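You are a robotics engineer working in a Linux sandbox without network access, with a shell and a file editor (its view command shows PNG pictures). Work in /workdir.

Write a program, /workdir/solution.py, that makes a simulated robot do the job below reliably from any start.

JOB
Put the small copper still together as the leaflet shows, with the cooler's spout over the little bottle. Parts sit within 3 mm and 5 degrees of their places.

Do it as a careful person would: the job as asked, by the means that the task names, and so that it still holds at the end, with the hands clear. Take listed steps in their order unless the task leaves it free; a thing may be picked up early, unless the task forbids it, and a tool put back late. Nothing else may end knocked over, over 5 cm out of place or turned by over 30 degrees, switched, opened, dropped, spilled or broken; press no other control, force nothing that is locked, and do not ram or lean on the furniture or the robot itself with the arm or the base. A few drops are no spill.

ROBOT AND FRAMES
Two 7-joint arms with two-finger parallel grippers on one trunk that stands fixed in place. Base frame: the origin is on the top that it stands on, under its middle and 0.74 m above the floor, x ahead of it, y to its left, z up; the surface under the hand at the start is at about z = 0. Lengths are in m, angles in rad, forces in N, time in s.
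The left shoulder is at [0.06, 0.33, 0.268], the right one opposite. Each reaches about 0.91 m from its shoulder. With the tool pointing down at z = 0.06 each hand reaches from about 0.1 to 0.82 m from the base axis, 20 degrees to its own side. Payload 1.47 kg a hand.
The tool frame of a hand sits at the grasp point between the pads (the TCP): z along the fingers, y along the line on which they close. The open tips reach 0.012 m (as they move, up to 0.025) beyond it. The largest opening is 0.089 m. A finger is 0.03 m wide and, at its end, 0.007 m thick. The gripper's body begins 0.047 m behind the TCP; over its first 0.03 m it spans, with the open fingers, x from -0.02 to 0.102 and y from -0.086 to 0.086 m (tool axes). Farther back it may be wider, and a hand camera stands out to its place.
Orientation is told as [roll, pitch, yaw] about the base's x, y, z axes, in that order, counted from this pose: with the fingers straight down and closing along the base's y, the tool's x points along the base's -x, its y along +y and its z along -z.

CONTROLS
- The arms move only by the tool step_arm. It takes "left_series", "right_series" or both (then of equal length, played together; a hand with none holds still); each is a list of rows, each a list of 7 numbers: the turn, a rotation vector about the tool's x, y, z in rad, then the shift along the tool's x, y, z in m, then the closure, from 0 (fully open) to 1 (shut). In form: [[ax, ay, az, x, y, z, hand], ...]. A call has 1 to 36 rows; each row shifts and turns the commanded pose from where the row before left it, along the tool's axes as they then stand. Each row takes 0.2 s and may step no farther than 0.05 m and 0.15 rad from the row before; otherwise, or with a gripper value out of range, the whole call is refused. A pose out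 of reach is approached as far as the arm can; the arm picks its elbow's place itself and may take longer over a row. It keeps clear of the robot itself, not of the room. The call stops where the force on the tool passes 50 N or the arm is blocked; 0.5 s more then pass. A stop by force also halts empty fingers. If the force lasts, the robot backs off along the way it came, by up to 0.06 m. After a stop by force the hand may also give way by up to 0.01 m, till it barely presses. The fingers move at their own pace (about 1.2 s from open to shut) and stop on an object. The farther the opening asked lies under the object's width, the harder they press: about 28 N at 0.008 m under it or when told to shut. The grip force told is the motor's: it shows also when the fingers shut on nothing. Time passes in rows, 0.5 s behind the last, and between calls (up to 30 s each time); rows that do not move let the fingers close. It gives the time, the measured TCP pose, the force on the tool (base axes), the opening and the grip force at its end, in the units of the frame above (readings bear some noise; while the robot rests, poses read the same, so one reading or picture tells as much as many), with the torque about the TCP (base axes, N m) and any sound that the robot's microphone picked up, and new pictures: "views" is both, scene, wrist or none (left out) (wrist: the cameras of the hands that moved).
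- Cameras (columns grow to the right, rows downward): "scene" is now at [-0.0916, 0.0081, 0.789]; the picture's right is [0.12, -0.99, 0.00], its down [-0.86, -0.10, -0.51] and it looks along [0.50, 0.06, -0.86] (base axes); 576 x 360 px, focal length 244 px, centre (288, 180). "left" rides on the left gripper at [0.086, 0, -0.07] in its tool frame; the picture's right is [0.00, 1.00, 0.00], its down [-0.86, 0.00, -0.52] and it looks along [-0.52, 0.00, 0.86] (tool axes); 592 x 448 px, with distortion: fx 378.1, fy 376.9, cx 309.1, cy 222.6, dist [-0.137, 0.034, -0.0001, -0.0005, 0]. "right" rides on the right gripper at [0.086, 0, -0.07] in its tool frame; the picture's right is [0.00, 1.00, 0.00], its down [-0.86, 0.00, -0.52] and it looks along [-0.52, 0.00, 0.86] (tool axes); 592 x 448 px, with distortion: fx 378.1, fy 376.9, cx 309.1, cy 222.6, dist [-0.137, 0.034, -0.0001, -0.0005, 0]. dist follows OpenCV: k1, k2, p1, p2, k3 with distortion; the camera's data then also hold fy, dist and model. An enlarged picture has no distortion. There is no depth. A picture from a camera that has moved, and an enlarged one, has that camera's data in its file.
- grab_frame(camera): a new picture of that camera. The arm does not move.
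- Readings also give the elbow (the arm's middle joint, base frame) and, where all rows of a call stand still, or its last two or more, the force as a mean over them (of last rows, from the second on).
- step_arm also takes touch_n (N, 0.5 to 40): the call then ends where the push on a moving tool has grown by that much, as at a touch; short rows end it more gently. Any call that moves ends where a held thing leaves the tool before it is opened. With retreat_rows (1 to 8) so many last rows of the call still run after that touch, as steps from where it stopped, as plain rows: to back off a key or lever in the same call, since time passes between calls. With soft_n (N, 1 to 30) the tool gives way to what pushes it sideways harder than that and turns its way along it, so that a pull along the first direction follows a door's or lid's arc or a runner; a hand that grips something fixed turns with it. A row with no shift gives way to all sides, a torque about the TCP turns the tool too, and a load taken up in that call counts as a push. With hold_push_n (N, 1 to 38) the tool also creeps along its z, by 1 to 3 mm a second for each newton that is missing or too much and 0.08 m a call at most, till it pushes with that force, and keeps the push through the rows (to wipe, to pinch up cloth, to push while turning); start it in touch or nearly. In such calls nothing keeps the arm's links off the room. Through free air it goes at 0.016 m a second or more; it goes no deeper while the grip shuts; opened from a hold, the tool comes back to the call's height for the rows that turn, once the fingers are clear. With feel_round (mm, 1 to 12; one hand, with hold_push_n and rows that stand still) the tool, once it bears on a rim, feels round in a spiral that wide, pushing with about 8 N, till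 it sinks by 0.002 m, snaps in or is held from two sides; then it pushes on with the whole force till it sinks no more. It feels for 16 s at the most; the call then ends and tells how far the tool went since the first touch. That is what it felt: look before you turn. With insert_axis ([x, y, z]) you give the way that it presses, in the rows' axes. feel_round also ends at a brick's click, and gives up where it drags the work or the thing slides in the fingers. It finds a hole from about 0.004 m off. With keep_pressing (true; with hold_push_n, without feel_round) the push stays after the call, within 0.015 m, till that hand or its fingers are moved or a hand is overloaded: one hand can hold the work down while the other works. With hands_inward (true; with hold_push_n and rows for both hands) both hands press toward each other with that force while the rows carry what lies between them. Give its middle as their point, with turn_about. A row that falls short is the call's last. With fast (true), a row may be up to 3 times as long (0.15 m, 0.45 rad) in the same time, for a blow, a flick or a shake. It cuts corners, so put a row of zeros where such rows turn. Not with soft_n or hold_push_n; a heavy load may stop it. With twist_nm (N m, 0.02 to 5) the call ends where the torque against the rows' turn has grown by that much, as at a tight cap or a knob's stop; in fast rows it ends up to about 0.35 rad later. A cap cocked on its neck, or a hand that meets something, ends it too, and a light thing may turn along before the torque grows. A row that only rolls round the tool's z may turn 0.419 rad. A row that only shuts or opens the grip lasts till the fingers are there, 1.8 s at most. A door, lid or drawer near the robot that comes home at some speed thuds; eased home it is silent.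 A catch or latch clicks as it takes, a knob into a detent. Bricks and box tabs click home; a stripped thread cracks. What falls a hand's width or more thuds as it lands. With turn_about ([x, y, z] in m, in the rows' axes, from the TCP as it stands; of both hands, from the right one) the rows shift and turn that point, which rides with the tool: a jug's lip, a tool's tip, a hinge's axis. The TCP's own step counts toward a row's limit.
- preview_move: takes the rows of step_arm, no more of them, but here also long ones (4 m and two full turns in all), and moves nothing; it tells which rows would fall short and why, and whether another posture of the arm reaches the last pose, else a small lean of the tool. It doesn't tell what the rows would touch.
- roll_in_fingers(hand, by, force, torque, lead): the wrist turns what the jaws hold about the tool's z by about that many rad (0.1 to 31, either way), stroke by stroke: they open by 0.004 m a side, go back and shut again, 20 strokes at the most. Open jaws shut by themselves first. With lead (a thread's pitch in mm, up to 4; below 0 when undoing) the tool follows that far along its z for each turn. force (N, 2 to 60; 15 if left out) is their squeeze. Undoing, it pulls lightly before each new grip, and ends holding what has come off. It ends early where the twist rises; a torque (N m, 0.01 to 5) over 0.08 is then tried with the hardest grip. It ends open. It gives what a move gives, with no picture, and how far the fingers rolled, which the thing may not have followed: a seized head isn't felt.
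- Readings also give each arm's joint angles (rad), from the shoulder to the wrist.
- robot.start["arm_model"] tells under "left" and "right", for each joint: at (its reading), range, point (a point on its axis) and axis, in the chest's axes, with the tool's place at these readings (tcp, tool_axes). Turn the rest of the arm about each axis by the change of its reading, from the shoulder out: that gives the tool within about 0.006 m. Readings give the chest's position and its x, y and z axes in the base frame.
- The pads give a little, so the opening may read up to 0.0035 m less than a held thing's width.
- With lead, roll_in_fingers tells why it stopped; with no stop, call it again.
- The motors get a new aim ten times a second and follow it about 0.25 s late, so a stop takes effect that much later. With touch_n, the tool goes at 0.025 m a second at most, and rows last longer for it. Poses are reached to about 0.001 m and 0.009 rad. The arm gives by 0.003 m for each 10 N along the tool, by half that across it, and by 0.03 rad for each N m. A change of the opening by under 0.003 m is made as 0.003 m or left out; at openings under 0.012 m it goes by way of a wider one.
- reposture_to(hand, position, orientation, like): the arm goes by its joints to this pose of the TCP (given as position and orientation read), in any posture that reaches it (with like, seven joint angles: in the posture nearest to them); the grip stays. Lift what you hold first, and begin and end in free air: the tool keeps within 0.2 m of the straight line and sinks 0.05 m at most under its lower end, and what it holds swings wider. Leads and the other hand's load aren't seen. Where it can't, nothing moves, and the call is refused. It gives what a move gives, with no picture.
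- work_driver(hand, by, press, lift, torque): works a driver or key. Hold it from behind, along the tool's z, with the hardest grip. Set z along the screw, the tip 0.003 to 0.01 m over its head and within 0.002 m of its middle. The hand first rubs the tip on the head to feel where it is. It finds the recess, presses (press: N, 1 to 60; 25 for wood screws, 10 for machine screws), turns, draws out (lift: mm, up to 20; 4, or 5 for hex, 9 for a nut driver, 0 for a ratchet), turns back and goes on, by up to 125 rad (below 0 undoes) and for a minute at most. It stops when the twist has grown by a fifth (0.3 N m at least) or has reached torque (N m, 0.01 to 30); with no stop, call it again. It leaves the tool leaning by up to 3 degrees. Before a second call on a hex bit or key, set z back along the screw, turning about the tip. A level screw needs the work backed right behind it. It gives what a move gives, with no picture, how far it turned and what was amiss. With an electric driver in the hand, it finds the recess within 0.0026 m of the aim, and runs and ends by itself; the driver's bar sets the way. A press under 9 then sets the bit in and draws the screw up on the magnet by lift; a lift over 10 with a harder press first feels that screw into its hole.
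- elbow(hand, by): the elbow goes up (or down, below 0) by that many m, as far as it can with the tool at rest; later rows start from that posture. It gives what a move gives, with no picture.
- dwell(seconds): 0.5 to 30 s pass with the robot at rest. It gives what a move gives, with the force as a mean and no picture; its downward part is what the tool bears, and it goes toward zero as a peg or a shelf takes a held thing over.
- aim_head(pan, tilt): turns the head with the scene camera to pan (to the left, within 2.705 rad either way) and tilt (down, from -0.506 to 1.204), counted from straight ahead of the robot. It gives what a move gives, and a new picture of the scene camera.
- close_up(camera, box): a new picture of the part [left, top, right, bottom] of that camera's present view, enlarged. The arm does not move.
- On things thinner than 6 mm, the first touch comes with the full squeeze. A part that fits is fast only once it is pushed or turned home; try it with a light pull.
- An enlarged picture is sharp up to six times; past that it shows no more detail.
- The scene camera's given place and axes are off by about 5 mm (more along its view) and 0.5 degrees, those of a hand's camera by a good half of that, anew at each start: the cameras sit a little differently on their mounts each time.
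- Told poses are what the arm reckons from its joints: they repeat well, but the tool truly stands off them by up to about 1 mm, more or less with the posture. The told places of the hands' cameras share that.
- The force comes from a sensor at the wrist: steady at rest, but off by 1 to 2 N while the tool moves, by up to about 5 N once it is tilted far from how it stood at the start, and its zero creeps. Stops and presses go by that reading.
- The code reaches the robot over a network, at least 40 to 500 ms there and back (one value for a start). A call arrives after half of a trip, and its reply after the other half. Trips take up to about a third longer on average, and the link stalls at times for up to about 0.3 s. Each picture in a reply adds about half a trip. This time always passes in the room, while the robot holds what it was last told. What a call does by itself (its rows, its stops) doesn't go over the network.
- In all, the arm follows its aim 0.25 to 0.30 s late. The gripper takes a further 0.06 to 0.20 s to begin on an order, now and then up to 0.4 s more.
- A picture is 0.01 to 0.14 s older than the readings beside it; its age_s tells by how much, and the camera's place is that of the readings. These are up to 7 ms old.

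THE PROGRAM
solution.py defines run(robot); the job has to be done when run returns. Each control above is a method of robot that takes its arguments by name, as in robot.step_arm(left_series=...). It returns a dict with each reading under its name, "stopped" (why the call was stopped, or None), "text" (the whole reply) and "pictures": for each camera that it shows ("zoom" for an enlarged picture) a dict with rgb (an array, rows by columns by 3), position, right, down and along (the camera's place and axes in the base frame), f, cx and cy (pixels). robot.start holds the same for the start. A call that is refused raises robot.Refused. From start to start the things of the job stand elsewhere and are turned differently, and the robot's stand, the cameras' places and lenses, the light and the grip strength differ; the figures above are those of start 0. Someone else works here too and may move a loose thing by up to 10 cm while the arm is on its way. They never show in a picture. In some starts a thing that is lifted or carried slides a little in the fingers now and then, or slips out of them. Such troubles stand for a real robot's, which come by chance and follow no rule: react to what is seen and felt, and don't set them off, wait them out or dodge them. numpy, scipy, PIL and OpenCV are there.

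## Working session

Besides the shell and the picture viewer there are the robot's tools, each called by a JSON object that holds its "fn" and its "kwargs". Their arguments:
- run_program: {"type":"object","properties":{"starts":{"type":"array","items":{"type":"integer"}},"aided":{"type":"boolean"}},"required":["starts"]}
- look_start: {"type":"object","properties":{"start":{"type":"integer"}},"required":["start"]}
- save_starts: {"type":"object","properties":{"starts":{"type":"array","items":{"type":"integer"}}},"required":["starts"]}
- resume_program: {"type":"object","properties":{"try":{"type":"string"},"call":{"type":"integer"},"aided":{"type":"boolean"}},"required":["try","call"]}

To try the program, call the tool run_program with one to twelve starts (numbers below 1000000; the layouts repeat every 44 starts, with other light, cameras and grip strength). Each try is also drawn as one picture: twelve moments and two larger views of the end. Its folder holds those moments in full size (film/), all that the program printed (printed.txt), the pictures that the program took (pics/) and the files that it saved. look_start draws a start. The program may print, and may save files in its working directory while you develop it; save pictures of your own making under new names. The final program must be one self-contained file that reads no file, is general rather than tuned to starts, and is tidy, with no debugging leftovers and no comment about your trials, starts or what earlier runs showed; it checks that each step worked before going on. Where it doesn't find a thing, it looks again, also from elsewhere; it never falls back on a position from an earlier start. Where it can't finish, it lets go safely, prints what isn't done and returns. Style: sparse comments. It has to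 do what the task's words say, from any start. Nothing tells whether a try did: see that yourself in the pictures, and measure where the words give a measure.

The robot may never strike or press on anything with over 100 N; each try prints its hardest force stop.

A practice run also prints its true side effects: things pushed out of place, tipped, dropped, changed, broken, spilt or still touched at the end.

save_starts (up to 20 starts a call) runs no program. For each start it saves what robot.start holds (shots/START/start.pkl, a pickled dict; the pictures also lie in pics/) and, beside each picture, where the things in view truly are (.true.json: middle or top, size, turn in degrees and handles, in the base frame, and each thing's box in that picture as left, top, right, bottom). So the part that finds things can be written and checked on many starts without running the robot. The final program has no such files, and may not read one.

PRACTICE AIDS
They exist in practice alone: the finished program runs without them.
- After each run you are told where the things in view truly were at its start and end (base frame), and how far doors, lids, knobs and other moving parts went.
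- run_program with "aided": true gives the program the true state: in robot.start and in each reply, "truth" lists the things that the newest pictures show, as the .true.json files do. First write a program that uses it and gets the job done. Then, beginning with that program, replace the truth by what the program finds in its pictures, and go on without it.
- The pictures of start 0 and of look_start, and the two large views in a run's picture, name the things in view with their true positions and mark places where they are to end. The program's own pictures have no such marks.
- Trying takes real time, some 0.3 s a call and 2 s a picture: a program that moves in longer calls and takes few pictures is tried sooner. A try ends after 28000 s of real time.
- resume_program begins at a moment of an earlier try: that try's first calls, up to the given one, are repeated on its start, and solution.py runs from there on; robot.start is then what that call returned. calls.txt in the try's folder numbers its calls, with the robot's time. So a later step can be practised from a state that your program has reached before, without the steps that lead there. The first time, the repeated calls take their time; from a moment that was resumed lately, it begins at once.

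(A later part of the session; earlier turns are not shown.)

```bash
cd /workdir && cat src/b_models.py src/d_search.py; cat dev/tracing.py dev/state.py dev/ls.sh dev/lg.sh dev/lf.sh dev/build.sh
```

```text
# ---------------------------------------------------------------- the kit (mm)
# Paints: c copper, b brass, k black, u blue, v lavender, w wood or anything else.

BOARD_TOP, PLATE_TOP = 12, 34
FIRE_WELL, BOTTLE_WELL, CUP = (4.6, 59.9), (-36.3, -70.1), (21.9, -70.1)

# The stand's frame lies on the table under its middle, with x along its short side, from the bottle to the cup.
STAND = Shape(
    Block((-61.8, -114.8, BOARD_TOP), (61.8, 114.8, PLATE_TOP),
          wells=[(*FIRE_WELL, 29.5, 24), (*FIRE_WELL, 18.1, 18), (*BOTTLE_WELL, 14.8, 24)]),
    Lathe([(0, 34), (20, 34), (20, 39), (11.5, 47), (15, 80), (11.5, 104), (18, 112), (18, 119), (31.9, 119),
           (31.9, 131.8), (29.8, 131.8), (28.5, 122), (0, 122)], "wwwwwwwbbbbb", (*CUP, 0)))
BOARD = Shape(Block((-115, -360, 0), (135, 360, BOARD_TOP)))
TABLE = np.array([[-400, -560], [262, 560]]) * MM
FURNITURE = Shape(Block((-800, -1000, -100), (900, 1000, 0)), Block((266, 10, 0), (900, 600, 140)),
                  Block((480, -1000, 0), (900, 1000, 500)))
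HOLDER = Shape(Block((69, -331, BOARD_TOP), (102, -171, 42.5)),
               Lathe([(0, 42), (10, 42), (10, 64), (0, 64)], "www", (85, -184, 0)))

# The leaflet stands like a tent. Its frame lies in the middle of its front foot.
LEAFLET_FACE, LEAFLET_BACK = Shape(Block((0, -212, 0), (40, 212, 283))), Shape(Block((96, -212, 0), (195, 212, 267)))
LEAFLET_LEAN = frame(axes=rot([0, 0.35, 0]))

# The robot's own fixed parts, in the base frame.
TRUNK = Shape(Lathe([(0, 0), (52, 0), (52, 100), (0, 100)], "www"), Block((-40, -30, 60), (62, 30, 140)),
              *[Lathe([(0, 0), (65, 0), (65, 12), (50, 20), (52, 150), (66, 200), (66, 300), (0, 320)], "w" * 7,
                      (60, y, 0)) for y in (-330, 330)])
MAST = Shape(Block((-130, -35, 100), (15, 35, 300)), Block((-180, -35, 300), (-40, 35, 850)))
ROBOT = (TRUNK, np.eye(4)), (MAST, np.eye(4))


def bend(centre, radius, start, end, plane):
    angles = np.radians(np.linspace(start, end, 6))
    return list(np.array(centre) + radius * np.stack([np.cos(angles), np.sin(angles)], -1) @ np.array(plane))


class Part:
    """hue is the paint that gives it away; grips are the round stretches (radius, from z, to z) to hold it by."""

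    def __init__(self, name, hue, grips, *solids):
        self.name, self.hue, self.grips = name, hue, np.array(grips, float) * MM
        self.shape, self.body = Shape(*solids), Shape(solids[0])
        self.round = len(solids) == 1
        self.paints = sorted(set("".join(s.paint for s in solids)) - {"w"})


XZ = [(1, 0, 0), (0, 0, 1)]
BURNER = Part("burner", "b", [(5, 28.5, 35.8), (17.5, 2, 22)], Lathe(
    [(0, 0), (15.7, 0), (17.5, 2), (17.5, 21.8), (9, 28), (5, 28), (5, 35.8), (2.4, 35.8), (1.9, 43.4), (0, 43.4)],
    "bbbbbbbww"))
DRUM = Part("drum", "k", [(28.8, 2, 55)], Lathe(
    [(25.9, 0), (27.3, 0), (28.8, 2), (28.8, 55.2), (25.9, 55.2), (25.9, 0)], "kkkkk"))
BOILER = Part("boiler", "c", [(26.5, 62, 83.5)], Lathe(
    [(0, 0), (23.3, 0), (24.8, 2), (24.8, 6.5), (32.5, 6.5), (41, 16.5), (44.3, 28.5), (46.2, 29.5), (46.2, 32.5),
     (44.5, 33.5), (43.2, 44.5), (35, 56), (26.5, 61.5), (26.5, 83.6), (24.6, 83.6), (23.5, 81), (23.5, 61.5),
     (0, 61.5)], "ccccccbbbcccccccc"))
COLUMN = Part("column", "cv", [(26.5, 11, 52)], Lathe(
    [(0, 0), (21, 0), (22.5, 2), (22.5, 11), (26.5, 11), (26.5, 36), (26.5, 52), (24.6, 52), (23.5, 49),
     (23.5, 38), (0, 38)], "bbbbbccccv"))
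HEAD = Part("head", "c", [(9, 58.5, 74), (28.9, 20, 32)], Lathe(
    [(0, 0), (21, 0), (22.5, 2), (22.5, 11), (26.4, 11), (28.9, 20.5), (28.9, 32), (22.8, 45.5), (9, 58.2), (9, 74),
     (6.8, 74), (5.5, 71), (5.5, 58), (0, 58)], "ccccccccbbbbc"))
BOTTLE = Part("bottle", "u", [(14, 2, 39.5), (8, 51, 60)], Lathe(
    [(0, 0), (12.3, 0), (14, 2), (14, 39.5), (8, 51), (8, 60), (6, 60), (6, 48), (0, 48)], "uuuuuuuu"))
COOLER = Part("cooler", "c", [(27.2, 2, 79), (9, 80, 96)], Lathe(
    [(0, 0), (25.4, 0), (27.2, 2), (27.2, 36.3), (28, 38), (27.2, 39.7), (27.2, 69.3), (28, 71), (27.2, 72.7),
     (27.2, 79.2), (8.8, 79.2), (8.8, 96.2), (6.8, 96.2), (5.8, 93), (5.8, 80), (0, 80)], "cccbbcbbccbbbbc"),
    Tube([(26, 0, 25.3), *bend((48, 0, 13.4), 10, 87, 0, XZ), (58, 0, 3)], 2.5, "b"))
# The pipe's z runs along its handle toward the short leg, and its legs point along x.
PIPE = Part("pipe", "c", [(9, -22, 22)], Lathe([(0, -22.2), (9, -22.2), (9, 22.2), (0, 22.2)], "www"),
            Tube([(88, 0, -65.7), *bend((24.5, 0, -41.2), 24.5, 270, 180, XZ),
                  *bend((24.5, 0, 41.2), 24.5, 180, 90, XZ), (51, 0, 65.7)], 4.2, "c"))
PARTS = (BURNER, DRUM, BOILER, COLUMN, HEAD, BOTTLE, COOLER, PIPE)

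SOCKET_DEPTH, SHORT_LEG = 0.016, 0.051
ALLOWED_GAP, ALLOWED_ANGLE = 3 * MM, np.radians(5)


def pipe_between(short_end, long_end):
    """The pipe's pose with its legs at two points, the short one's height deciding."""
    along = unit((short_end - long_end) * [1, 1, 0])
    return frame((short_end + long_end) / 2 * [1, 1, 0] + (short_end[2] + SHORT_LEG) * UP,
                 np.column_stack([-UP, np.cross(along, -UP), along]))


def on_stand(spot, height):
    return frame(np.array([*spot, height]) * MM)


SEATS = {BURNER: on_stand(FIRE_WELL, 18), DRUM: on_stand(FIRE_WELL, 24), BOILER: on_stand(FIRE_WELL, 70),
         COLUMN: on_stand(FIRE_WELL, 142), HEAD: on_stand(FIRE_WELL, 182.3), BOTTLE: on_stand(BOTTLE_WELL, 24),
         COOLER: on_stand(CUP, 122) @ spin(np.pi)}
SEATS[PIPE] = pipe_between(SEATS[HEAD][:3, 3] + (0.074 - SOCKET_DEPTH) * UP, SEATS[COOLER][:3, 3])
PIPE_IN_HOLDER = pipe_between(np.array([85, -184.3, 49.5]) * MM, np.array([85, -315.7, 12]) * MM)
BENEATH = {DRUM: BURNER, BOILER: DRUM, COLUMN: BOILER, HEAD: COLUMN}


def fingertip(width):
    """How far the tips reach beyond the TCP at an opening."""
    return np.sqrt(0.055 ** 2 - (0.0355 - (0.089 - width) / 2) ** 2) - 0.030


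@lru_cache(200)
def gripper(width, margin=0):
    half, tip = width / 2 / MM, fingertip(width) / MM
    corners = [((-22, -52, -80), (22, 52, -47)), ((-40, -54, -160), (40, 54, -80))]
    for side in (-1, 1):
        for x, inner, outer, back, front in ((16, 0, 7, 45, 0), (10, 6, 13.5, 47, 8), (16, -2, 21, 74, 44),
                                             (13, 11, 46, 99, 56)):
            y = sorted((side * (half + inner), side * (half + outer)))
            corners.append(((-x, y[0], tip - back), (x, y[1], tip - front)))
    return Shape(*[Block(np.subtract(low, margin), np.add(high, margin)) for low, high in corners])


CAMERA = Shape(Block((66, -26, -104), (112, 26, -50)), Block((35, -16, -135), (95, 16, -85)))
FULL_OPENING, GAPE = 0.089, 0.02


@lru_cache(200)
def hand_balls(width):
    """The hand with its fingers on a thing of that width, and opened to take it."""
    opened = gripper(min(width + GAPE, FULL_OPENING))
    balls = np.concatenate([gripper(width).balls, Shape(*opened.solids[2:]).balls, CAMERA.balls])
    balls[:, 3] += 4 * MM * (balls[:, 2] < -0.04)
    return balls


# ---------------------------------------------------------------- searching for parts

RIM, INSIDE, OUTSIDE = 60, 40, 24
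STEP = np.radians(10)


@lru_cache(None)
def template(shape, polar, azimuth):
    """What a shape looks like from one side: edge points with tangents, painted points and points just beside it."""
    toward = np.sin(polar * STEP) * around(azimuth * STEP) + np.cos(polar * STEP) * UP
    eye = shape.middle + 0.4 * toward
    points, tangents, outward = shape.edges(eye, shape.radius / 12)
    keep = ~shape.blocks(points + 0.7 * MM * outward, eye)
    span = np.linspace(-1.2, 1.2, 30) * shape.radius
    rays = unit(shape.middle + lattice(span, span, [0]).reshape(-1, 3) @ swing(UP, toward).T - eye)
    depth, nearest = np.full(len(rays), 0.4 - shape.radius), np.full(len(rays), np.inf)
    passing = np.zeros_like(rays)
    for _ in range(30):
        spots = eye + depth[:, None] * rays
        gap = shape.distance(spots)
        passing[gap < nearest], nearest = spots[gap < nearest], np.minimum(gap, nearest)
        depth += np.clip(gap, 0, 0.02)
    inside = passing[nearest < 0.5 * MM]
    inside = inside[shape.colour(inside) != "w"]
    outside = passing[(nearest > 2.5 * MM) & (nearest < 8 * MM)]

    def some(rows, count):
        return rows[np.random.default_rng(0).permutation(max(count, len(rows)))[:count] % len(rows)]

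    inside = some(inside, INSIDE)
    return (np.concatenate([some(points[keep], RIM), inside, some(outside, OUTSIDE)]).astype(np.float32),
            some(tangents[keep], RIM).astype(np.float32), np.array([PAINTS.index(c) for c in shape.colour(inside)]))


def likeness(part, shape, poses, views, blur, others=()):
    """How well each pose of a shape explains the edges and colours in the views, and how much of it they show."""
    total, shown = np.zeros(len(poses)), np.zeros(len(poses))
    for view in views:
        local = inverse(view.pose) @ poses
        near = np.flatnonzero(view.contains(view.pixels(apply(local, shape.middle[None])[:, 0]), -20))
        if not len(near):
            continue
        local = local[near]
        toward = unit(inverse(local)[:, :3, 3] - shape.middle)
        polar, azimuth = np.rint(angle_between(toward, UP) / STEP), np.rint(heading(toward) / STEP)
        if len(shape.solids) == 1:
            local, azimuth = local @ spin(heading(toward)), 0 * azimuth
        keys, index = np.unique(polar + 1j * azimuth, return_inverse=True)
        points, tangents, paints = (np.array(rows)[index] for rows in
                                    zip(*[template(shape, key.real, key.imag) for key in keys]))
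        local = local.astype(np.float32)
        points, tangents = apply(local, points), tangents @ np.swapaxes(local[:, :3, :3], 1, 2)
        flat = points[..., :2] / np.maximum(points[..., 2:], 0.01)
        direction = np.rint(heading(tangents[..., :2] - flat[:, :RIM] * tangents[..., 2:]) * 8 / np.pi).astype(int) % 8
        column, row = (np.clip(flat[..., i] * view.f + (view.centre[i] + 1.5), 0, view.size[i] + 1).astype(int)
                       for i in (0, 1))
        stack = view.layers(blur).reshape(14, -1)
        cells = row * (view.size[0] + 2) + column
        if others:
            cells[view.hidden(apply(view.pose, points.reshape(-1, 3)), others).reshape(cells.shape)] = 0
        rim, inside, outside = np.split(cells, [RIM, RIM + INSIDE], axis=1)
        spill = np.max([stack[8 + PAINTS.index(c)][outside] for c in part.paints], axis=0)
        total[near] += (stack[direction, rim].mean(1) + 0.5 * stack[8 + paints, inside].mean(1)
                        - 0.4 * spill.mean(1)) / 255
        shown[near] += stack[-1][cells].mean(1) / 255
    return total / (shown + 0.25), shown


def spout_likeness(pose, views):
    spout, values = COOLER.shape.solids[1], []
    for view in views:
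        eye = apply(inverse(pose), view.eye)
        points, tangents, _ = spout.edges(eye, 3 * MM)
        pixels = view.project(apply(pose, points))
        keep = view.contains(pixels) & ~COOLER.body.blocks(points, eye)
        direction = np.rint(heading(view.project(apply(pose, points + MM * tangents)) - pixels) * 8 / np.pi)
        column, row = (pixels[keep] + 1.5).astype(int).T
        stack = view.layers(2)
        values.append([stack[direction[keep].astype(int) % 8, row, column].sum(), stack[-1, row, column].sum()])
    found, shown = np.sum(values, axis=0)
    return found / (shown + 255 * 10)


def hints(part, views, count, region):
    """Places on the table where the views show a part's colours."""
    spots = lattice(*[np.arange(a, b, 0.005) for a, b in region.T], [0.02, 0.04, 0.06])
    total, shown = np.zeros(spots.shape[:3]), np.zeros(spots.shape[:3])
    for view in views:
        stack = view.layers(4)
        paint = stack[[8 + PAINTS.index(c) for c in part.hue]].max(0)
        column, row = np.moveaxis(np.clip(view.project(spots) + 1.5, 0, view.size + 1).astype(int), -1, 0)
        total += paint[row, column] / 255
        shown += stack[-1][row, column] / 255
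    size = part.body.radius / 0.005
    share = total / (shown + 0.5)
    heat = (gaussian_filter(share, (0.4 * size,) * 2 + (0,)) - 0.7 * gaussian_filter(share, (size,) * 2 + (0,))).max(-1)
    peaks = np.flatnonzero((heat == maximum_filter(heat, 7)) & (heat > 0.03))
    return spots[:, :, 0].reshape(-1, 3)[peaks[np.argsort(-heat.flat[peaks])[:count]]]


def anneal(rate, poses, shift, turn, settle, random):
    """Climbs from a crowd of poses to the best few that differ. rate(poses, blur) scores them."""
    poses = settle(poses)
    scores, starts = rate(poses, 4), []
    while len(starts) < 4 and scores.max() > -1:
        starts.append(poses[scores.argmax()])
        scores[angle_between(poses[:, :3, 2], starts[-1][:3, 2]) < 0.6] = -1
    best = np.repeat(np.array(starts)[:, None], 4, axis=1)
    for scale, blur in ((1, 4), (0.7, 4), (0.5, 2), (0.35, 2), (0.25, 1), (0.15, 1)):
        crowd = np.tile(best, (1, 20, 1, 1))
        noise = random.normal(size=(2, crowd.size // 16, 3)) * scale * (np.arange(crowd.size // 16) % 80 >= 4)[:, None]
        flat = crowd.reshape(-1, 4, 4)
        flat = settle(frame(flat[:, :3, 3] + noise[0] * shift, rot(noise[1] * turn) @ flat[:, :3, :3]))
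        scores = rate(flat, blur).reshape(len(best), -1)
        order = np.argsort(-scores, axis=1)[:, :4]
        best = np.take_along_axis(flat.reshape(crowd.shape), order[..., None, None], axis=1)
    order = np.argsort(-scores.max(1))
    return best[order, 0], scores.max(1)[order]


def rested(shape, poses, ground):
    """The poses lowered or raised until the shape rests on the ground, a function of position."""
    points = apply(poses, shape.balls[:, :3])
    return shifted(poses, np.outer(np.max(ground(points) - points[..., 2] + shape.balls[:, 3], axis=1), UP))


def search_near(part, spot, views, ground, random):
    """The best poses of a part that rests near a spot, with their scores."""
    shape = part.shape if part is PIPE else part.body
    count = 2400
    if part is PIPE:
        axes = rot(np.outer(random.uniform(0, 7, count), UP)) @ rot([0, np.pi / 2, 0]) @ rot(
            np.outer(random.choice([-1.5, 1.5], count), UP))
    else:
        lean = random.choice([0, 0, 0.4, 0.4, 1.57, 1.57, 1.57, 2, 2, 3], count) + random.normal(0, 0.08, count)
        axes = rot(lean[:, None] * around(random.uniform(0, 7, count)))
    centred = frame(-shape.middle)
    scatter = random.normal(size=(count, 3)) * (0.6 if part is PIPE else 0.17) * shape.radius

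    def rate(poses, blur):
        return likeness(part, shape, poses @ centred, views, blur)[0]

    def settle(poses):
        return rested(shape, poses @ centred, ground) @ inverse(centred)

    poses, scores = anneal(rate, frame(spot + scatter, axes), 3 * MM, 0.15, settle, random)
    return poses @ centred, scores


def search_about(part, pose, views, random):
    """The best poses of a part near one that it had, on whatever it may rest, with their scores."""
    centred = frame(-part.shape.middle)
    noise = random.normal(size=(2, 1500, 3)) * random.uniform(0, 1, (1500, 1))
    crowd = frame(apply(pose, part.shape.middle) + 0.012 * noise[0], rot(0.3 * noise[1]) @ pose[:3, :3])
    poses, scores = anneal(lambda poses, blur: likeness(part, part.shape, poses @ centred, views, blur)[0],
                           crowd, 3 * MM, 0.1, lambda poses: poses, random)
    return poses @ centred, scores


# ================= dev instrumentation
import time as _time, pickle as _pickle, traceback as _tb
np.set_printoptions(precision=1, suppress=True, linewidth=200)
_NAMES={'spirit burner':BURNER,'fire drum':DRUM,'copper boiler':BOILER,'brass lavender column':COLUMN,'copper onion head':HEAD,'little bottle':BOTTLE,'copper cooler':COOLER,'swan neck pipe':PIPE}
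class _S: log=None; t0=_time.time(); job=None; truth={}; views=[]; depth=0; calls=0
def _log(*a):
    print('%4.0f %3d'%(_time.time()-_S.t0,_S.calls),*a,file=_S.log,flush=True)
def _p(T): return '(%.1f %.1f %.1f) tilt %.1f to %.0f'%(*T[:3,3]*1e3,np.degrees(angle_between(T[:3,2],UP)),np.degrees(heading(T[:3,2])))
def _t(T): return '(%.0f %.0f %.0f) lean %.0f to %.0f cam %.0f'%(*T[:3,3]*1e3,np.degrees(angle_between(T[:3,2],-UP)),np.degrees(heading(-T[:3,2])),np.degrees(heading(T[:3,0])))
def _d(a,b): return '%s mm %s deg'%((b[:3,3]-a[:3,3])*1e3,np.degrees(rotvec(b[:3,:3]@a[:3,:3].T)))
def _tr(part,pose):
    for n,p in _NAMES.items():
        if p is part and n in _S.truth:
            t=_S.truth[n]; return ' |err %s tilt %s yaw %s'%((apply(pose,part.shape.middle)-t['centre'])*1e3,t.get('tilt'),t.get('yaw'))
    return ''
def _wrap(cls,name):
    def deco(f):
        orig=getattr(cls,name); setattr(cls,name,lambda *a,**k:f(orig,*a,**k))
    return deco
@_wrap(Rig,'call')
def _(o,s,control,**k):
    r=o(s,control,**k); _S.calls+=1
    if r.get('truth'): _S.truth.update({t['name']:t for t in r['truth']} if isinstance(r['truth'],list) else r['truth'])
    if r.get('stopped'): _log('      STOP',control,r['stopped'][:130].replace('the force on the tool changed by as much as was asked','TOUCH').split('; the commanded')[0])
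    for line in r['text'].split('\n'):
        if any(w in line.lower() for w in ('sound','thud','heard','fell short','falls short')): _log('      NOTE',line[:200])
    return r
@_wrap(Rig,'allows')
def _(o,s,h,path):
    r=o(s,h,path)
    if not r: _log('    preview refused',h,_t(path[-1]))
    return r
@_wrap(Rig,'follow')
def _(o,s,h,path,**k):
    r=o(s,h,path,**k)
    _log('    go',h[0],len(path),k or '',_t(path[-1]),'off',_d(path[-1],s.tool(h)),'F',s.force(h),'w%.1f'%(s.width(h)*1e3),'' if r else 'SHORT')
    return r
@_wrap(Rig,'grip')
def _(o,s,h,w):
    o(s,h,w); _log('    grip',h[0],'%.0f ->%.1f'%(w*1e3,s.width(h)*1e3),'F',s.force(h))
@_wrap(Rig,'reposture')
def _(o,s,h,g):
    _log('    REPOSTURE',h); o(s,h,g)
@_wrap(Rig,'look')
def _(o,s,*a):
    v=o(s,*a); v.picture['n']=len(_S.views); w=_S.job.world
    _S.views.append(dict(cam=v.camera,board=w.board,pic=dict(v.picture,rgb=cv2.imencode('.png',v.picture['rgb'])[1]),s={k:x for k,x in s.state.items() if k not in('pictures','truth','text')},truth=dict(_S.truth),
                         poses={p.name:x for p,x in w.poses.items()},stand=w.stand,mount=dict(s.mount),fits=[],call=_S.calls))
    return v
@_wrap(World,'calibrate')
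def _(o,s,views,mount):
    r=o(s,views,mount); _log('calibrate',r,len(views),_p(s.stand),_d(s.stand,s.board),*['%s %s'%(c,_d(np.eye(4),m)) for c,m in mount.items()]); return r
@_wrap(World,'search')
def _(o,s,parts,views,*a):
    _log('search',[p.name for p in parts],'views',[v.picture['n'] for v in views]); _S.depth+=1; o(s,parts,views,*a); _S.depth-=1
    for p in parts: _log('  found',p.name,*((_p(s.poses[p]),'score %.2f'%likeness(p,p.shape,s.poses[p][None],views,1)[0][0],_tr(p,s.poses[p])) if p in s.poses else ['NOT']))
@_wrap(World,'match')
def _(o,s,part,view):
    r=o(s,part,view); _S.matches.append('%s %.2f'%(part.name[:4],r)); return r
@_wrap(World,'refine')
def _(o,s,part,views,slack):
    b=s.poses[part]; r=o(s,part,views,slack)
    if not _S.depth:
        n=views[0].picture['n']
        for v in views: _S.views[v.picture['n']]['fits'].append(('refine',part.name,b,s.poses[part],r))
        _log('  refine #%d'%n,part.name,'sup',*['%.2f'%x for x in r],_p(s.poses[part]),'moved',_d(b,s.poses[part]),_tr(part,s.poses[part]))
    return r
@_wrap(World,'gauge')
def _(o,s,part,tool,grasp,view):
    g,r=o(s,part,tool,grasp,view); n=view.picture['n']; a,b=tool@inverse(grasp),tool@inverse(g); _S.views[n]['fits'].append(('gauge',part.name,a,b,r))
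    _log('  gauge #%d'%n,part.name,'sup %.2f'%r,'in tool',_d(inverse(grasp),inverse(g)),_tr(part,b)); return g,r
@_wrap(World,'sight_seat')
def _(o,s,part,view,*a):
    r=o(s,part,view,*a); _log('  seat',_d(s.seat(part),r)); return r
@_wrap(Planner,'plan')
def _(o,s,part):
    t=_time.time(); r=o(s,part); tr=r and r[0]
    _log('PLAN',part.name,'%.0fs'%(_time.time()-t),tr and '%s w%.0f c%.1f pick %s place %s%s'%(tr.hand[0],tr.width*1e3,tr.cost,_t(s.world.poses[tr.part]@tr.grasp),_t(tr.goal@tr.grasp),'' if apart(tr.goal,s.world.seat(part))[0]<1e-3 else ' STAGING '+tr.part.name)); return r
@_wrap(World,'stand_is_there')
def _(o,s,v):
    r=o(s,v)
    p,sup=fit_pose(STAND,s.stand,[v],[2*MM,2*MM,0,0,0,0.01],[6*MM,3*MM],s.in_front(None)[1:]); _S.matches.append('STAND%s %.2f %.1f'%('' if r else ' MOVED',sup[0],apart(p,s.stand)[0]*1e3)); return r
@_wrap(Job,'inspect')
def _(o,s):
    _log('INSPECT'); o(s); _log('MISFITS',*['%.2f'%s.world.misfit(p) for p in PARTS])
@_wrap(Job,'travel')
def _(o,s,h,*a):
    r=o(s,h,*a)
    if not r: _log('  TRAVEL FAILED',h,_t(a[0]),s.rig.joints(h))
    return r
@_wrap(Job,'take_stock')
def _(o,s):
    _S.matches=[]; o(s); _log('stock',*_S.matches,'| undone',len(s.undone()))
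@_wrap(Job,'lower')
def _(o,s,h,place,*a):
    r=o(s,h,place,*a); _log('  lower %.1f'%(r*1e3),_d(place,s.rig.tool(h)),'F',s.rig.force(h)); return r
@_wrap(Job,'put')
def _(o,s,tr):
    r=o(s,tr); p=tr.part
    _log('PUT',p.name,r,'misfit %.2f'%s.world.misfit(p),_d(s.world.seat(p),s.world.poses[p]) if p in s.world.poses else 'lost'); return r
@_wrap(Job,'__init__')
def _(o,s,robot):
    o(s,robot); _S.job=s
_run=run; TRIES=6
def run(robot):
    _S.log=open('log.txt','w'); _S.t0=_time.time(); _S.views=[]; _S.calls=0; _S.truth={}
    try: _run(robot)
    except BaseException: _log(_tb.format_exc()); print('CRASH',_tb.format_exc()[-400:])
    finally: _pickle.dump(_S.views,open('views.pkl','wb')); _log('end t',_S.job.rig.state['t'])
import sys; sys.path.insert(0,'dev')
from see import *
import time
class Fake:
    class Refused(Exception): pass
    def __init__(s,start): s.start=start
    def preview_move(s,**k): return dict(text='every row is in reach')
def job_at(r,n):
    D=views_of(r); d=D[n]; st=int(r.split(':')[1])%44
    start=pickle.load(open('/workdir/shots/%d/start.pkl'%(st if st<40 else 0),'rb'))
    job=Job(Fake(start)); job.rig.state.update(d['s']); job.rig.mount.update(D[-1]['mount'])
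    w=job.world; w.stand=d['stand']; w.board=d.get('board',d['stand']); w.poses={BY[k]:v for k,v in d['poses'].items()}; w.find_leaflet(D[0]['view'])
    return job,D
#!/bin/bash
# ls.sh 016:1 [from-regex] [n]: events only
d=runs/${1/:/_start}; sed -n "/${2:-.}/,\$p" $d/log.txt | grep -E "PLAN|PUT|search|found|REPOS|refused|NOTE|STOP|TRAVEL|MISF|MOVED|calibrate|Error|File" | grep -v TOUCH | head -${3:-40} | sed -E 's/^ *[0-9]+ +//; s/ +/ /g; s/\[ /[/g; s/ \]/]/g; s/ mm//g; s/ deg//g; s/views .*//; s/ lean 0 to -?[0-9]+//g' | cut -c1-150
#!/bin/bash
# lg.sh 012:35 [from-regex] [n] : condensed log
d=runs/${1/:/_start}; grep -vE "^ *[0-9]+ +[0-9]+     (go|grip)|TOUCH" $d/log.txt | sed -n "/${2:-.}/,\$p" | head -${3:-40} | sed -E 's/ +/ /g; s/\[ /[/g; s/ \]/]/g; s/ mm//g; s/ deg//g' | cut -c1-170
#!/bin/bash
d=runs/${1/:/_start}; sed -n "/${2:-.}/,\$p" $d/log.txt| head -${3:-40} | sed -E 's/ +/ /g; s/\[ /[/g; s/ \]/]/g; s/ mm//g; s/ deg//g' | cut -c1-170
#!/bin/bash
# build.sh: dev/sol.py only; build.sh trace: also solution.py with instrumentation; build.sh final: plain solution.py
cd /workdir; cat src/*.py > dev/sol.py
[ "$1" = trace ] && cat dev/sol.py dev/tracing.py > solution.py
[ "$1" = final ] && cp dev/sol.py solution.py
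true
```

```bash
cd /workdir && cat src/a_geometry.py src/c_edges.py; cat dev/see.py dev/ed.py
```

```text
"""Puts the small copper still together in the order of its leaflet."""
from contextlib import suppress
from copy import copy
from dataclasses import dataclass
from functools import cached_property, lru_cache
from itertools import islice, product

import cv2
import numpy as np
from scipy.ndimage import gaussian_filter, maximum_filter
from scipy.spatial.distance import cdist
from scipy.spatial.transform import Rotation

MM = 0.001
UP = np.array([0.0, 0.0, 1.0])
DOWNWARD = np.diag([-1.0, 1.0, -1.0])


# ---------------------------------------------------------------- frames

def unit(v):
    v = np.asarray(v, float)
    return v / np.maximum(np.linalg.norm(v, axis=-1, keepdims=True), 1e-12)


def rot(vector):
    return Rotation.from_rotvec(vector).as_matrix()


def rotvec(matrix):
    return Rotation.from_matrix(matrix).as_rotvec()


def frame(position=(0, 0, 0), axes=np.eye(3)):
    position, axes = np.asarray(position, float), np.asarray(axes, float)
    out = np.zeros(np.broadcast_shapes(position.shape[:-1], axes.shape[:-2]) + (4, 4))
    out[..., :3, :3], out[..., :3, 3], out[..., 3, 3] = axes, position, 1
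    return out


def apply(pose, points):
    return np.asarray(points) @ np.swapaxes(pose[..., :3, :3], -1, -2) + (
        pose[:3, 3] if pose.ndim == 2 else pose[..., None, :3, 3])


def inverse(pose):
    back = np.swapaxes(pose[..., :3, :3], -1, -2)
    return frame(-(back @ pose[..., :3, 3:])[..., 0], back)


def shifted(pose, by):
    return frame(pose[..., :3, 3] + by, pose[..., :3, :3])


def spin(angle):
    return frame(axes=rot(np.multiply.outer(angle, UP)))


def swing(a, b):
    """The smallest rotation that takes direction a to direction b."""
    axis = np.cross(a, b)
    sine = np.linalg.norm(axis, axis=-1, keepdims=True)
    axis = np.where(sine < 1e-9, [1.0, 0, 0], unit(axis))
    return rot(axis * np.arctan2(sine, np.sum(a * b, axis=-1, keepdims=True)))


def angle_between(a, b):
    return np.arccos(np.clip(np.sum(unit(a) * unit(b), axis=-1), -1, 1))


def apart(a, b):
    """Distance and angle between two poses."""
    return np.linalg.norm(a[:3, 3] - b[:3, 3]), np.linalg.norm(rotvec(a[:3, :3].T @ b[:3, :3]))


def wrap(angle):
    return (angle + np.pi) % (2 * np.pi) - np.pi


def heading(v):
    return np.arctan2(v[..., 1], v[..., 0])


def around(angle):
    return np.stack([np.cos(angle), np.sin(angle), np.zeros_like(angle)], -1)


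def to_polyline(points, corners):
    """Distance of points to each piece of a polyline."""
    start, along = corners[:-1], np.diff(corners, axis=0)
    offset = points[..., None, :] - start
    share = np.clip(np.sum(offset * along, -1) / np.sum(along ** 2, -1), 0, 1)
    return np.linalg.norm(offset - share[..., None] * along, axis=-1)


def lattice(*axes):
    return np.stack(np.meshgrid(*axes, indexing="ij"), -1)


def ramp(x, low, high):
    return np.clip((x - low) / (high - low), 0, 1)


def spaced(a, b, pitch):
    count = max(1, int(round(np.linalg.norm(b - a) / pitch)))
    return a + np.outer((np.arange(count) + 0.5) / count, b - a)


# ---------------------------------------------------------------- solids
# Each gives its signed distance, balls (x, y, z, radius) that stand for it in collision checks, and its edges as
# seen from an eye: points, tangents and outward normals.

class Lathe:
    """Solid of revolution. The outline (r, z in mm) runs counterclockwise; paint has a letter for each piece."""
    CELL = 0.4 * MM

    def __init__(self, outline, paint, at=(0, 0, 0)):
        self.outline = np.array(outline, float) * MM
        self.paint, self.at = paint, np.array(at, float) * MM
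        along = unit(np.diff(self.outline, axis=0))
        self.normals = np.stack([along[:, 1], -along[:, 0]], -1)
        self.low = np.array([0, self.outline[:, 1].min() - 8 * MM])
        self.high = self.outline.max(0) + 8 * MM
        self.field = None
        reach = np.array([self.outline[:, 0].max()] * 2)
        self.bounds = self.at + [[*-reach, self.outline[:, 1].min()], [*reach, self.outline[:, 1].max()]]

    def _cells(self, points):
        if self.field is None:
            grid = lattice(*[np.arange(a, b + 2 * self.CELL, self.CELL) for a, b in zip(self.low, self.high)])
            gaps = to_polyline(grid, self.outline)
            corners = np.round((self.outline - self.low)[:, ::-1] / self.CELL * 16).astype(np.int32)
            inside = cv2.fillPoly(np.zeros(grid.shape[:2], np.uint8), [corners], 1, shift=4)
            self.field = np.where(inside, -1, 1) * gaps.min(-1)
            self.letters = np.array(list(self.paint))[gaps.argmin(-1)]
        p = points - self.at
        r, z = np.hypot(p[..., 0], p[..., 1]), p[..., 2]
        rc, zc = np.minimum(r, self.high[0]), np.clip(z, self.low[1], self.high[1])
        cells = (rc / self.CELL + 0.5).astype(int), ((zc - self.low[1]) / self.CELL + 0.5).astype(int)
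        return cells, np.hypot(r - rc, z - zc)

    def distance(self, points):
        cells, beyond = self._cells(points)
        return self.field[cells] + beyond

    def colour(self, points):
        cells, _ = self._cells(points)
        return self.letters[cells]

    def balls(self):
        rings = np.concatenate([self.outline] + [spaced(a, b, 12 * MM) for a, b in zip(self.outline, self.outline[1:])
                                                 if np.linalg.norm(b - a) > 14 * MM])
        points = [r * around(np.linspace(0, 2 * np.pi, int(r * 600) + 1, endpoint=False)) + z * UP for r, z in rings]
        return np.pad(np.concatenate(points) + self.at, ((0, 0), (0, 1)))

    def edges(self, eye, pitch):
        eye = eye - self.at
        span, bearing = max(np.hypot(*eye[:2]), 1e-6), heading(eye)
        ends, normals = self.outline, self.normals
        found = []
        for a, b, (nr, nz) in zip(ends[:-1], ends[1:], normals):
            cosine = (nr * a[0] - nz * (eye[2] - a[1])) / (nr * span) if nr > 1e-3 else 2
            if abs(cosine) < 1 and np.linalg.norm(b - a) > 2.5 * MM:
                rz = spaced(a, b, pitch)
                for side in (-1, 1):
                    out = around(bearing + side * np.arccos(cosine))
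                    found.append((rz @ [out, UP], np.tile(unit(b - a) @ [out, UP], (len(rz), 1)),
                                  np.tile(nr * out + nz * UP, (len(rz), 1))))
        closed = ends[0, 0] > 0
        for i in range(0 if closed else 1, len(ends) - 1):
            (r, z), before, after = ends[i], normals[i - 1], normals[i]
            out = around(np.linspace(0, 2 * np.pi, max(8, int(2 * np.pi * r / pitch)), endpoint=False))
            points = r * out + z * UP
            faces = [np.sum((n[0] * out + n[1] * UP) * (eye - points), -1) > 0 for n in (before, after)]
            crease = before @ after < 0.6 or self.paint[i - 1] != self.paint[i]
            keep = (faces[0] != faces[1]) | (faces[0] & crease)
            mean = unit(before + after)
            found.append((points[keep], np.cross(UP, out[keep]), mean[0] * out[keep] + mean[1] * UP))
        points, tangents, outward = map(np.concatenate, zip(*found))
        return points + self.at, tangents, outward


class Tube:
    def __init__(self, centre_line, radius, paint):
        self.line, self.radius, self.paint = np.array(centre_line, float) * MM, radius * MM, paint
        self.bounds = np.array([self.line.min(0) - self.radius, self.line.max(0) + self.radius])

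    def distance(self, points):
        gap = to_polyline(points, self.line).min(-1) - self.radius
        for end, inner in (self.line[:2], self.line[:-3:-1]):
            past = (points - end) @ unit(end - inner)
            near = np.linalg.norm(points - end, axis=-1) < 2 * self.radius
            gap = np.where(near, np.maximum(gap, past), gap)
        return gap

    def colour(self, points):
        return np.full(points.shape[:-1], self.paint)

    def samples(self, pitch):
        runs = [spaced(a, b, pitch) for a, b in zip(self.line[:-1], self.line[1:])]
        along = np.repeat(unit(np.diff(self.line, axis=0)), [len(r) for r in runs], axis=0)
        return np.concatenate(runs), along

    def balls(self):
        return np.pad(self.samples(self.radius)[0], ((0, 0), (0, 1)), constant_values=self.radius)

    def edges(self, eye, pitch):
        centres, along = self.samples(pitch)
        side = unit(np.cross(along, eye - centres))
        found = [(centres + s * self.radius * side, along, s * side) for s in (-1, 1)]
        for end, inner in (self.line[:2], self.line[:-3:-1]):
            axis = unit(end - inner)
            count = max(8, int(4 * np.pi * self.radius / pitch))
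            out = around(np.linspace(0, 2 * np.pi, count, endpoint=False)) @ swing(UP, axis).T
            out = out[(out @ (eye - end) > 0) | (axis @ (eye - end) > 0)]
            found.append((end + self.radius * out, np.cross(axis, out), unit(out + axis)))
        return tuple(map(np.concatenate, zip(*found)))


class Block:
    """Box between two corners (mm), with round wells (x, y, radius, floor height) sunk from its top."""

    def __init__(self, low, high, paint="w", wells=()):
        self.bounds, self.paint = np.array([low, high], float) * MM, paint
        self.wells = np.array(wells, float).reshape(-1, 4) * MM

    def distance(self, points):
        q = np.abs(points - self.bounds.mean(0)) - np.diff(self.bounds, axis=0)[0] / 2
        gap = np.linalg.norm(np.maximum(q, 0), axis=-1) + np.minimum(q.max(-1), 0)
        for x, y, radius, floor in self.wells:
            within = radius - np.hypot(points[..., 0] - x, points[..., 1] - y)
            gap = np.maximum(gap, np.minimum(within, points[..., 2] - floor))
        return gap

    def colour(self, points):
        return np.full(points.shape[:-1], self.paint)

    def balls(self):
        radius = min(np.ptp(self.bounds, axis=0).min() / 2, 12 * MM)
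        pitch = max(1.5 * radius, 8 * MM)
        grid = lattice(*[np.linspace(a, b, int(np.ceil((b - a - 1e-6) / pitch)) + 1)
                         for a, b in zip(self.bounds[0] + radius, self.bounds[1] - radius)])
        return np.pad(grid.reshape(-1, 3), ((0, 0), (0, 1)), constant_values=radius)

    def edges(self, eye, pitch):
        (x0, y0, _), (x1, y1, top) = self.bounds
        ring = np.array([[x0, y0, top], [x1, y0, top], [x1, y1, top], [x0, y1, top], [x0, y0, top]])
        found = []
        for a, b in zip(ring[:-1], ring[1:]):
            points, along = spaced(a, b, 2 * pitch), unit(b - a)
            found.append((points, np.tile(along, (len(points), 1)),
                          np.tile(unit(np.cross(along, UP) + UP), (len(points), 1))))
        for x, y, radius, _ in self.wells:
            rim = min([top] + [w[3] for w in self.wells if w[2] > radius and np.hypot(w[0] - x, w[1] - y) < radius])
            out = around(np.linspace(0, 2 * np.pi, int(2 * np.pi * radius / pitch), endpoint=False))
            found.append(([x, y, rim] + radius * out, np.cross(UP, out), unit(UP - out)))
        return tuple(map(np.concatenate, zip(*found)))


class Balls:
    def __init__(self, balls):
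        self.centres, self.radii = balls[:, :3], balls[:, 3]
        self.bounds = np.array([(self.centres - balls[:, 3:]).min(0), (self.centres + balls[:, 3:]).max(0)])

    def distance(self, points):
        gaps = cdist(points.reshape(-1, 3), self.centres) - self.radii
        return gaps.min(-1).reshape(points.shape[:-1])

    def balls(self):
        return np.column_stack([self.centres, self.radii])


class Shape:
    def __init__(self, *solids):
        self.solids = solids
        corners = np.concatenate([s.bounds for s in solids])
        self.bounds = np.array([corners.min(0), corners.max(0)])
        self.middle = self.bounds.mean(0)
        self.radius = np.linalg.norm(self.bounds[1] - self.middle)

    def distance(self, points):
        return np.min([s.distance(points) for s in self.solids], axis=0)

    def colour(self, points):
        nearest = np.argmin([s.distance(points) for s in self.solids], axis=0)
        return np.choose(nearest, [s.colour(points) for s in self.solids])

    @cached_property
    def balls(self):
        return np.concatenate([s.balls() for s in self.solids])

    def edges(self, eye, pitch):
        return tuple(map(np.concatenate, zip(*[s.edges(eye, pitch) for s in self.solids])))

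    def blocks(self, points, eye):
        """Which of the points this shape hides from the eye."""
        hidden = np.zeros(len(points), bool)
        rays = eye - points
        rays[np.abs(rays) < 1e-9] = 1e-9
        for solid in self.solids:
            cuts = (solid.bounds[:, None] - points) / rays
            enter, leave = np.maximum(cuts.min(0).max(-1), 0), np.minimum(cuts.max(0).min(-1), 1)
            cross = np.flatnonzero((enter < leave) & ~hidden)
            if len(cross):
                steps = np.linspace(enter[cross], leave[cross], 40 if isinstance(solid, Lathe) else 20)
                hidden[cross] = solid.distance(points[cross] + steps[..., None] * rays[cross]).min(0) < -0.1 * MM
        return hidden


# ---------------------------------------------------------------- pictures and edge fitting

PAINTS = "cbkuvw"
GAMMA = 2.2
LINEAR = ((np.arange(256, dtype=np.float32) + 10) / 255) ** GAMMA


class View:
    """An undistorted picture, with the camera's pose and the things known to stand in front of it."""

    def __init__(self, camera, picture, mount, masks=()):
        self.camera, self.picture, self.mount, self.masks = camera, picture, mount, list(masks)
        self.rgb = np.asarray(picture["rgb"], np.uint8)
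        self.told = frame(picture["position"], Rotation.from_matrix(
            np.array([picture["right"], picture["down"], picture["along"]]).T).as_matrix())
        self.f, self.centre = picture["f"], np.array([picture["cx"], picture["cy"]]) - 0.5
        self.size = np.array(self.rgb.shape[1::-1])
        self.cache = {}

    @property
    def pose(self):
        return self.told @ self.mount[self.camera]

    @property
    def eye(self):
        return self.pose[:3, 3]

    def remounted(self, mount):
        view = copy(self)
        view.mount = mount
        return view

    def masked(self, *things):
        return View(self.camera, self.picture, self.mount, self.masks + list(things))

    def pixels(self, local):
        return self.centre + self.f * local[..., :2] / np.maximum(local[..., 2:], 1e-3)

    def project(self, points):
        return self.pixels(apply(inverse(self.pose), points))

    def contains(self, pixels, margin=0):
        return np.all((pixels >= margin) & (pixels <= self.size - 1 - margin), -1)

    def on_plane(self, pixels, height):
        rays = np.concatenate([(pixels - self.centre) / self.f, np.ones_like(pixels[..., :1])], -1)
        rays = rays @ self.pose[:3, :3].T
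        return self.eye + rays * (height - self.eye[2]) / np.minimum(rays[..., 2:], -1e-3)

    def smooth(self, sigma):
        return cv2.GaussianBlur(self.rgb.astype(np.float32), (0, 0), sigma)

    def linear(self, sigma):
        """The smoothed picture in linear light, where bright things don't look larger than they are."""
        return cv2.GaussianBlur(LINEAR[self.rgb], (0, 0), sigma)

    @cached_property
    def clear(self):
        """1 where the picture shows the table or things on it, 0 where a mask covers them."""
        mask = np.ones(self.rgb.shape[:2], np.uint8)
        for shape, pose in self.masks:
            for solid in shape.solids:
                balls = Shape(solid).balls
                local = apply(inverse(self.pose) @ pose, balls[:, :3])
                front = local[:, 2] > balls[:, 3] + 0.01
                pixels, radii = self.pixels(local[front]), 2 + 1.2 * self.f * balls[front, 3] / local[front, 2]
                for pixel, radius in zip(pixels, radii):
                    cv2.circle(mask, pixel.astype(int), int(radius), 0, -1)
                if front.any() and not isinstance(solid, Balls):
                    cv2.fillConvexPoly(mask, cv2.convexHull(pixels.astype(np.int32)), 0)
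        return mask

    def paints(self):
        """How much each pixel looks like each paint, judged against the wood around it."""
        spots = self.on_plane(lattice(np.arange(0, self.size[0], 4), np.arange(0, self.size[1], 4)), 0)
        table = np.all(np.abs(spots[..., :2] - (0.3, 0.05)) < (0.3, 0.55), -1).T & (self.clear[::4, ::4] > 0)
        wood = np.median(self.rgb[::4, ::4][table | (table.mean() < 0.05)], axis=0).astype(np.float32)
        red, light, blue = np.moveaxis(np.log((self.smooth(0.7) + 8) / (wood + 8)), -1, 0)
        red, blue = red - light, blue - light
        warm = red + 0.25 * light
        copper = ramp(warm, 0.1, 0.25)
        lavender = ramp(blue, 0.35, 0.65) * ramp(red, -0.3, -0.1) * ramp(-light, 0, 0.5)
        return dict(c=copper, v=lavender, u=ramp(blue - red, 0.95, 1.15),
                    b=ramp(0.3 * light - blue, 0.1, 0.3) * ramp(-warm, -0.35, -0.2),
                    k=ramp(-light, 0.6, 1.1) * (1 - copper), p=ramp(blue - red, 0.35, 0.55) * ramp(light, -0.1, 0.2))

    def slopes(self):
        """Edge strength of each pixel, for edges that run in each of eight directions."""
        image = self.smooth(0.9)
        dx, dy = (cv2.Sobel(image, -1, *order, ksize=1) for order in ((1, 0), (0, 1)))
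        across = np.array([np.linalg.norm(dy * np.cos(a) - dx * np.sin(a), axis=-1)
                           for a in np.arange(8, dtype=np.float32) * np.pi / 8])
        strength = np.maximum(across - 1.5 * np.roll(across, 4, 0), 0) / (4 + 0.06 * np.linalg.norm(image, axis=-1))
        return strength ** 2 / (strength ** 2 + 1)

    def layers(self, blur):
        """Edge and paint maps in one stack, with edges widened by blur pixels and an empty border."""
        if not self.cache:
            paints = self.paints()
            maps = [*self.slopes(), *(paints[c] for c in PAINTS[:-1]), np.ones_like(self.clear)]
            self.cache[0] = np.array([255 * layer for layer in maps]).astype(np.uint8)
        if blur not in self.cache:
            stack = self.cache[0].copy()
            kernel = cv2.getStructuringElement(cv2.MORPH_ELLIPSE, (2 * (blur // 2) + 1,) * 2)
            stack[:8] = [cv2.GaussianBlur(cv2.dilate(slope, kernel), (0, 0), 0.5 * blur) for slope in stack[:8]]
            self.cache[blur] = np.pad(stack * self.clear, ((0, 0), (1, 1), (1, 1)))
        return self.cache[blur]

    def hidden(self, points, others=()):
        out = np.zeros(len(points), bool)
        for shape, pose in self.masks + list(others):
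            back = inverse(pose)
            out |= shape.blocks(apply(back, points), apply(back, self.eye))
        return out


def nudge(x):
    return frame(x[:3], rot(x[3:6]))


def visible_edges(view, shape, pose, others, count):
    """Points on a shape's edges that a view shows, with their tangents, in the shape's frame."""
    eye = apply(inverse(pose), view.eye)
    points, tangents, outward = shape.edges(eye, min(shape.radius, 0.15) * 12 / count)
    keep = view.contains(view.project(apply(pose, points)), 4)
    points, tangents, lifted = points[keep], tangents[keep], (points + 0.7 * MM * outward)[keep]
    keep = ~shape.blocks(lifted, eye)
    keep[keep] = ~view.hidden(apply(pose, lifted[keep]), others)
    return points[keep], tangents[keep]


def edge_profiles(view, pixels, normals, step, half):
    """How strongly the colour changes across each edge point, at 2 * half + 1 offsets along its normal."""
    offsets = np.arange(-half - 1, half + 2) * step
    image = view.linear(0.7 if step < 1.5 else 1.2 if step < 3 else 2.0)
    line = pixels[:, None] + offsets[:, None] * normals[:, None]
    strips = []
    for side in (-1.5, 0, 1.5):
        at = (line + side * step * normals[:, None, ::-1] * [1, -1]).astype(np.float32)
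        strips.append(cv2.remap(image, at[..., 0], at[..., 1], cv2.INTER_LINEAR, borderMode=cv2.BORDER_REPLICATE))
    mean = np.mean(strips, axis=0)
    across = np.linalg.norm(mean[:, 2:] - mean[:, :-2], axis=-1)
    lengthwise = np.linalg.norm(strips[2] - strips[0], axis=-1)[:, 1:-1]
    level = cv2.blur(np.linalg.norm(mean[:, 1:-1], axis=-1), (2 * int(6 / step) + 1, 1))
    return np.maximum(across - 0.5 * lengthwise, 0) / (level * (0.11 + 0.028 * level ** (-1 / GAMMA)))


def align(sights, spread, reaches, prior=None, start=None, count=300):
    """Adjusts parameters until modelled edges lie on edges in the pictures.

    sights(x) lists (view, shape, pose, other things in the way) for parameters x. spread is how far each may be off,
    reaches how far (m) each round searches, and prior pulls them to zero. Returns x and the share of edges found
    in each sight.
    """
    spread = np.asarray(spread, float)
    x = np.zeros(len(spread)) if start is None else np.array(start, float)
    pull = 1 / np.asarray(10 * spread if prior is None else prior, float)
    random = np.random.default_rng(0)
    half, support = 12, np.zeros(len(sights(x)))
    for reach in reaches:
        trials = [sights(x + 0.02 * d) for d in np.diag(spread)]
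        jacobians, profiles, steps, owners = [], [], [], []
        for i, (view, shape, pose, others) in enumerate(sights(x)):
            points, tangents = visible_edges(view, shape, pose, others, count)
            if len(points) < 5:
                continue
            world = apply(pose, points)
            pixels = view.project(world)
            normals = unit(view.project(apply(pose, points + 1e-4 * tangents)) - pixels)[:, ::-1] * [1, -1]
            step = max(0.5, reach * view.f / np.linalg.norm(world - view.eye, axis=-1).mean() / half)
            moved = [trial[i][0].project(apply(trial[i][2], points)) - pixels for trial in trials]
            jacobians.append(np.sum(np.array(moved) * normals, -1).T / (0.02 * spread) / step)
            profiles.append(edge_profiles(view, pixels, normals, step, half))
            steps.append(np.full(len(points), step))
            owners.append(np.full(len(points), i))
        if sum(map(len, steps)) < 20:
            return x, 0 * support
        jacobian, profile, step, owner = map(np.concatenate, (jacobians, profiles, steps, owners))
        padded = np.pad(profile, ((0, 0), (1, 1)), constant_values=np.inf)
        before, after = padded[:, :-2], padded[:, 2:]
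        peak = (profile > before) & (profile >= after)
        strength = np.where(peak, profile ** 2 / (profile ** 2 + 1), 0)
        with np.errstate(invalid="ignore", divide="ignore"):
            vertex = (after - before) / (4 * profile - 2 * before - 2 * after)
        place = np.arange(-half, half + 1) + np.where(peak, vertex, 0)
        change = np.zeros(len(x))
        if reach > 1.5 * MM:
            change = consensus(strength, jacobian, spread * reach / reaches[0], x, pull, random)
        for width in (2.0, 1.5, 1.0, 1.0, 1.0):
            error = place - (jacobian @ change)[:, None]
            weight = strength * np.exp(-0.5 * (error / width) ** 2)
            weight /= weight.sum(1, keepdims=True) + 0.15
            trust = weight.sum(1) * 0.1 / width ** 2
            normal = jacobian.T @ (trust[:, None] * jacobian) + np.diag(pull ** 2)
            change += np.linalg.solve(normal, jacobian.T @ (np.sum(weight * error, 1) * 0.1 / width ** 2)
                                      - pull ** 2 * (x + change))
        x += change
        error = (place - (jacobian @ change)[:, None]) * step[:, None]
        found = np.max(strength * np.exp(-0.5 * (error / 1.2) ** 2), 1)
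        support = np.bincount(owner, found, len(support)) / (np.bincount(owner, None, len(support)) + 5)
    return x, support


def consensus(strength, jacobian, spread, x, pull, random):
    """The change of parameters that most edge points agree on, by narrowing random search."""
    half = strength.shape[1] // 2
    chosen = random.permutation(len(strength))[:500]
    strength, jacobian = strength[chosen].astype(np.float32), jacobian[chosen]
    mean, scatter = np.zeros(len(x)), np.diag(spread ** 2)
    for width in (2.0, 1.6, 1.3, 1.0, 1.0):
        table = np.pad(cv2.GaussianBlur(strength, (9, 1), width), ((0, 0), (1, 1)))
        changes = random.multivariate_normal(mean, scatter, 600, method="cholesky")
        changes[0] = mean
        cells = np.clip(np.rint(changes @ jacobian.T).astype(int) + half + 1, 0, 2 * half + 2)
        score = table[np.arange(len(table)), cells].mean(1) * width - 0.002 * np.sum(((x + changes) * pull) ** 2, 1)
        best = changes[np.argsort(-score)[:25]]
        mean, scatter = best[:6].mean(0), 0.8 * np.atleast_2d(np.cov(best.T)) + 0.1 * scatter
    return mean


def fit_pose(shape, pose, views, spread, reaches, others=(), prior=None, pivot=None):
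    """Refines a pose from views. spread (3 shifts, 3 turns) is in the axes of pivot, the shape's middle by default."""
    pivot = frame(apply(pose, shape.middle)) if pivot is None else pivot
    spread = np.asarray(spread, float)
    free = np.diag(spread)[spread > 0] > 0
    within = inverse(pivot) @ pose

    def placed(x):
        return pivot @ nudge(x @ free) @ within

    x, support = align(lambda x: [(view, shape, placed(x), others) for view in views], free @ spread, reaches,
                       None if prior is None else free @ np.asarray(prior, float))
    return placed(x), support
import sys,glob; sys.path.insert(0,'dev')
from calib import *
BY={p.name:p for p in PARTS}
np.set_printoptions(precision=1,suppress=True,linewidth=170)
def rundir(r): return r if '/' in r else glob.glob('/workdir/runs/'+r.replace(':','_start')+('' if ':' in r else '_*'))[0]
def views_of(r):
    D=pickle.load(open(rundir(r)+'/views.pkl','rb')); last=D[-1]['mount']
    for d in D:
        pic=dict(d['pic'],rgb=cv2.imdecode(d['pic']['rgb'],1)); s=d['s']
        masks=[(gripper(max(0,round(s[h+'_grip_width'],4)),1),tcp(s,h)) for h in HANDS]+[(CAMERA,tcp(s,h)) for h in HANDS if h!=d['cam']]
        d['view']=View(d['cam'],pic,last,masks); d['tool']=tcp(s,d['cam']) if d['cam']!='scene' else None
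    return D
def show(d,crop=True,overlay=True):
    v=d['view']; items={BY[n]:p for n,p in d['poses'].items()}; focus=None
    for f in d['fits']: items[BY[f[1]]]=f[3]; focus=(BY[f[1]],f[3])
    it=[(p.shape,x) for p,x in items.items()]+([(STAND,d['stand'])] if d['stand'] is not None else [])
    k=2 if crop and focus else 1
    im=draw(v,it if overlay else [],scale=k)
    if crop and focus:
        c=apply(focus[1],focus[0].shape.middle); u=v.project(c)*k; r=int(k*1.35*focus[0].shape.radius*v.f/np.linalg.norm(c-v.eye))
        im=np.pad(im,((2*r,2*r),(2*r,2*r),(0,0)))[int(u[1])+r:int(u[1])+3*r,int(u[0])+r:int(u[0])+3*r]
    return im
if __name__=='__main__':
    D=views_of(sys.argv[1]); a=[x for x in sys.argv[2:] if x[0]!='-']; o=[x for x in sys.argv[2:] if x[0]=='-']
    ims=[show(D[int(n)],'-w' not in o,'-r' not in o) for n in a]; c=min(len(ims),3 if len(ims)!=4 else 2)
    mont(ims,c,'/tmp/a.png',{1:900,2:600,3:460}[c],a)
def sub(f,a,b):
    f=f if '/' in f else __import__('glob').glob('/workdir/src/%s_*.py'%f)[0]
    s=open(f).read(); assert s.count(a)==1,(f,a,s.count(a)); open(f,'w').write(s.replace(a,b))
def between(f,a,b,new):
    f=f if '/' in f else __import__('glob').glob('/workdir/src/%s_*.py'%f)[0]
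    s=open(f).read(); assert s.count(a)==1,(f,a,s.count(a)); i=s.index(a); j=s.index(b,i) if b else len(s); open(f,'w').write(s[:i]+new+s[j:])
```

```bash
cd /workdir && for s in 0 8 34; do echo "== $s"; dev/ls.sh 016:$s . 60; done
```

```text
== 0
== 8
== 34bash: dev/ls.sh: Permission denied
bash: dev/ls.sh: Permission denied
bash: dev/ls.sh: Permission denied
```

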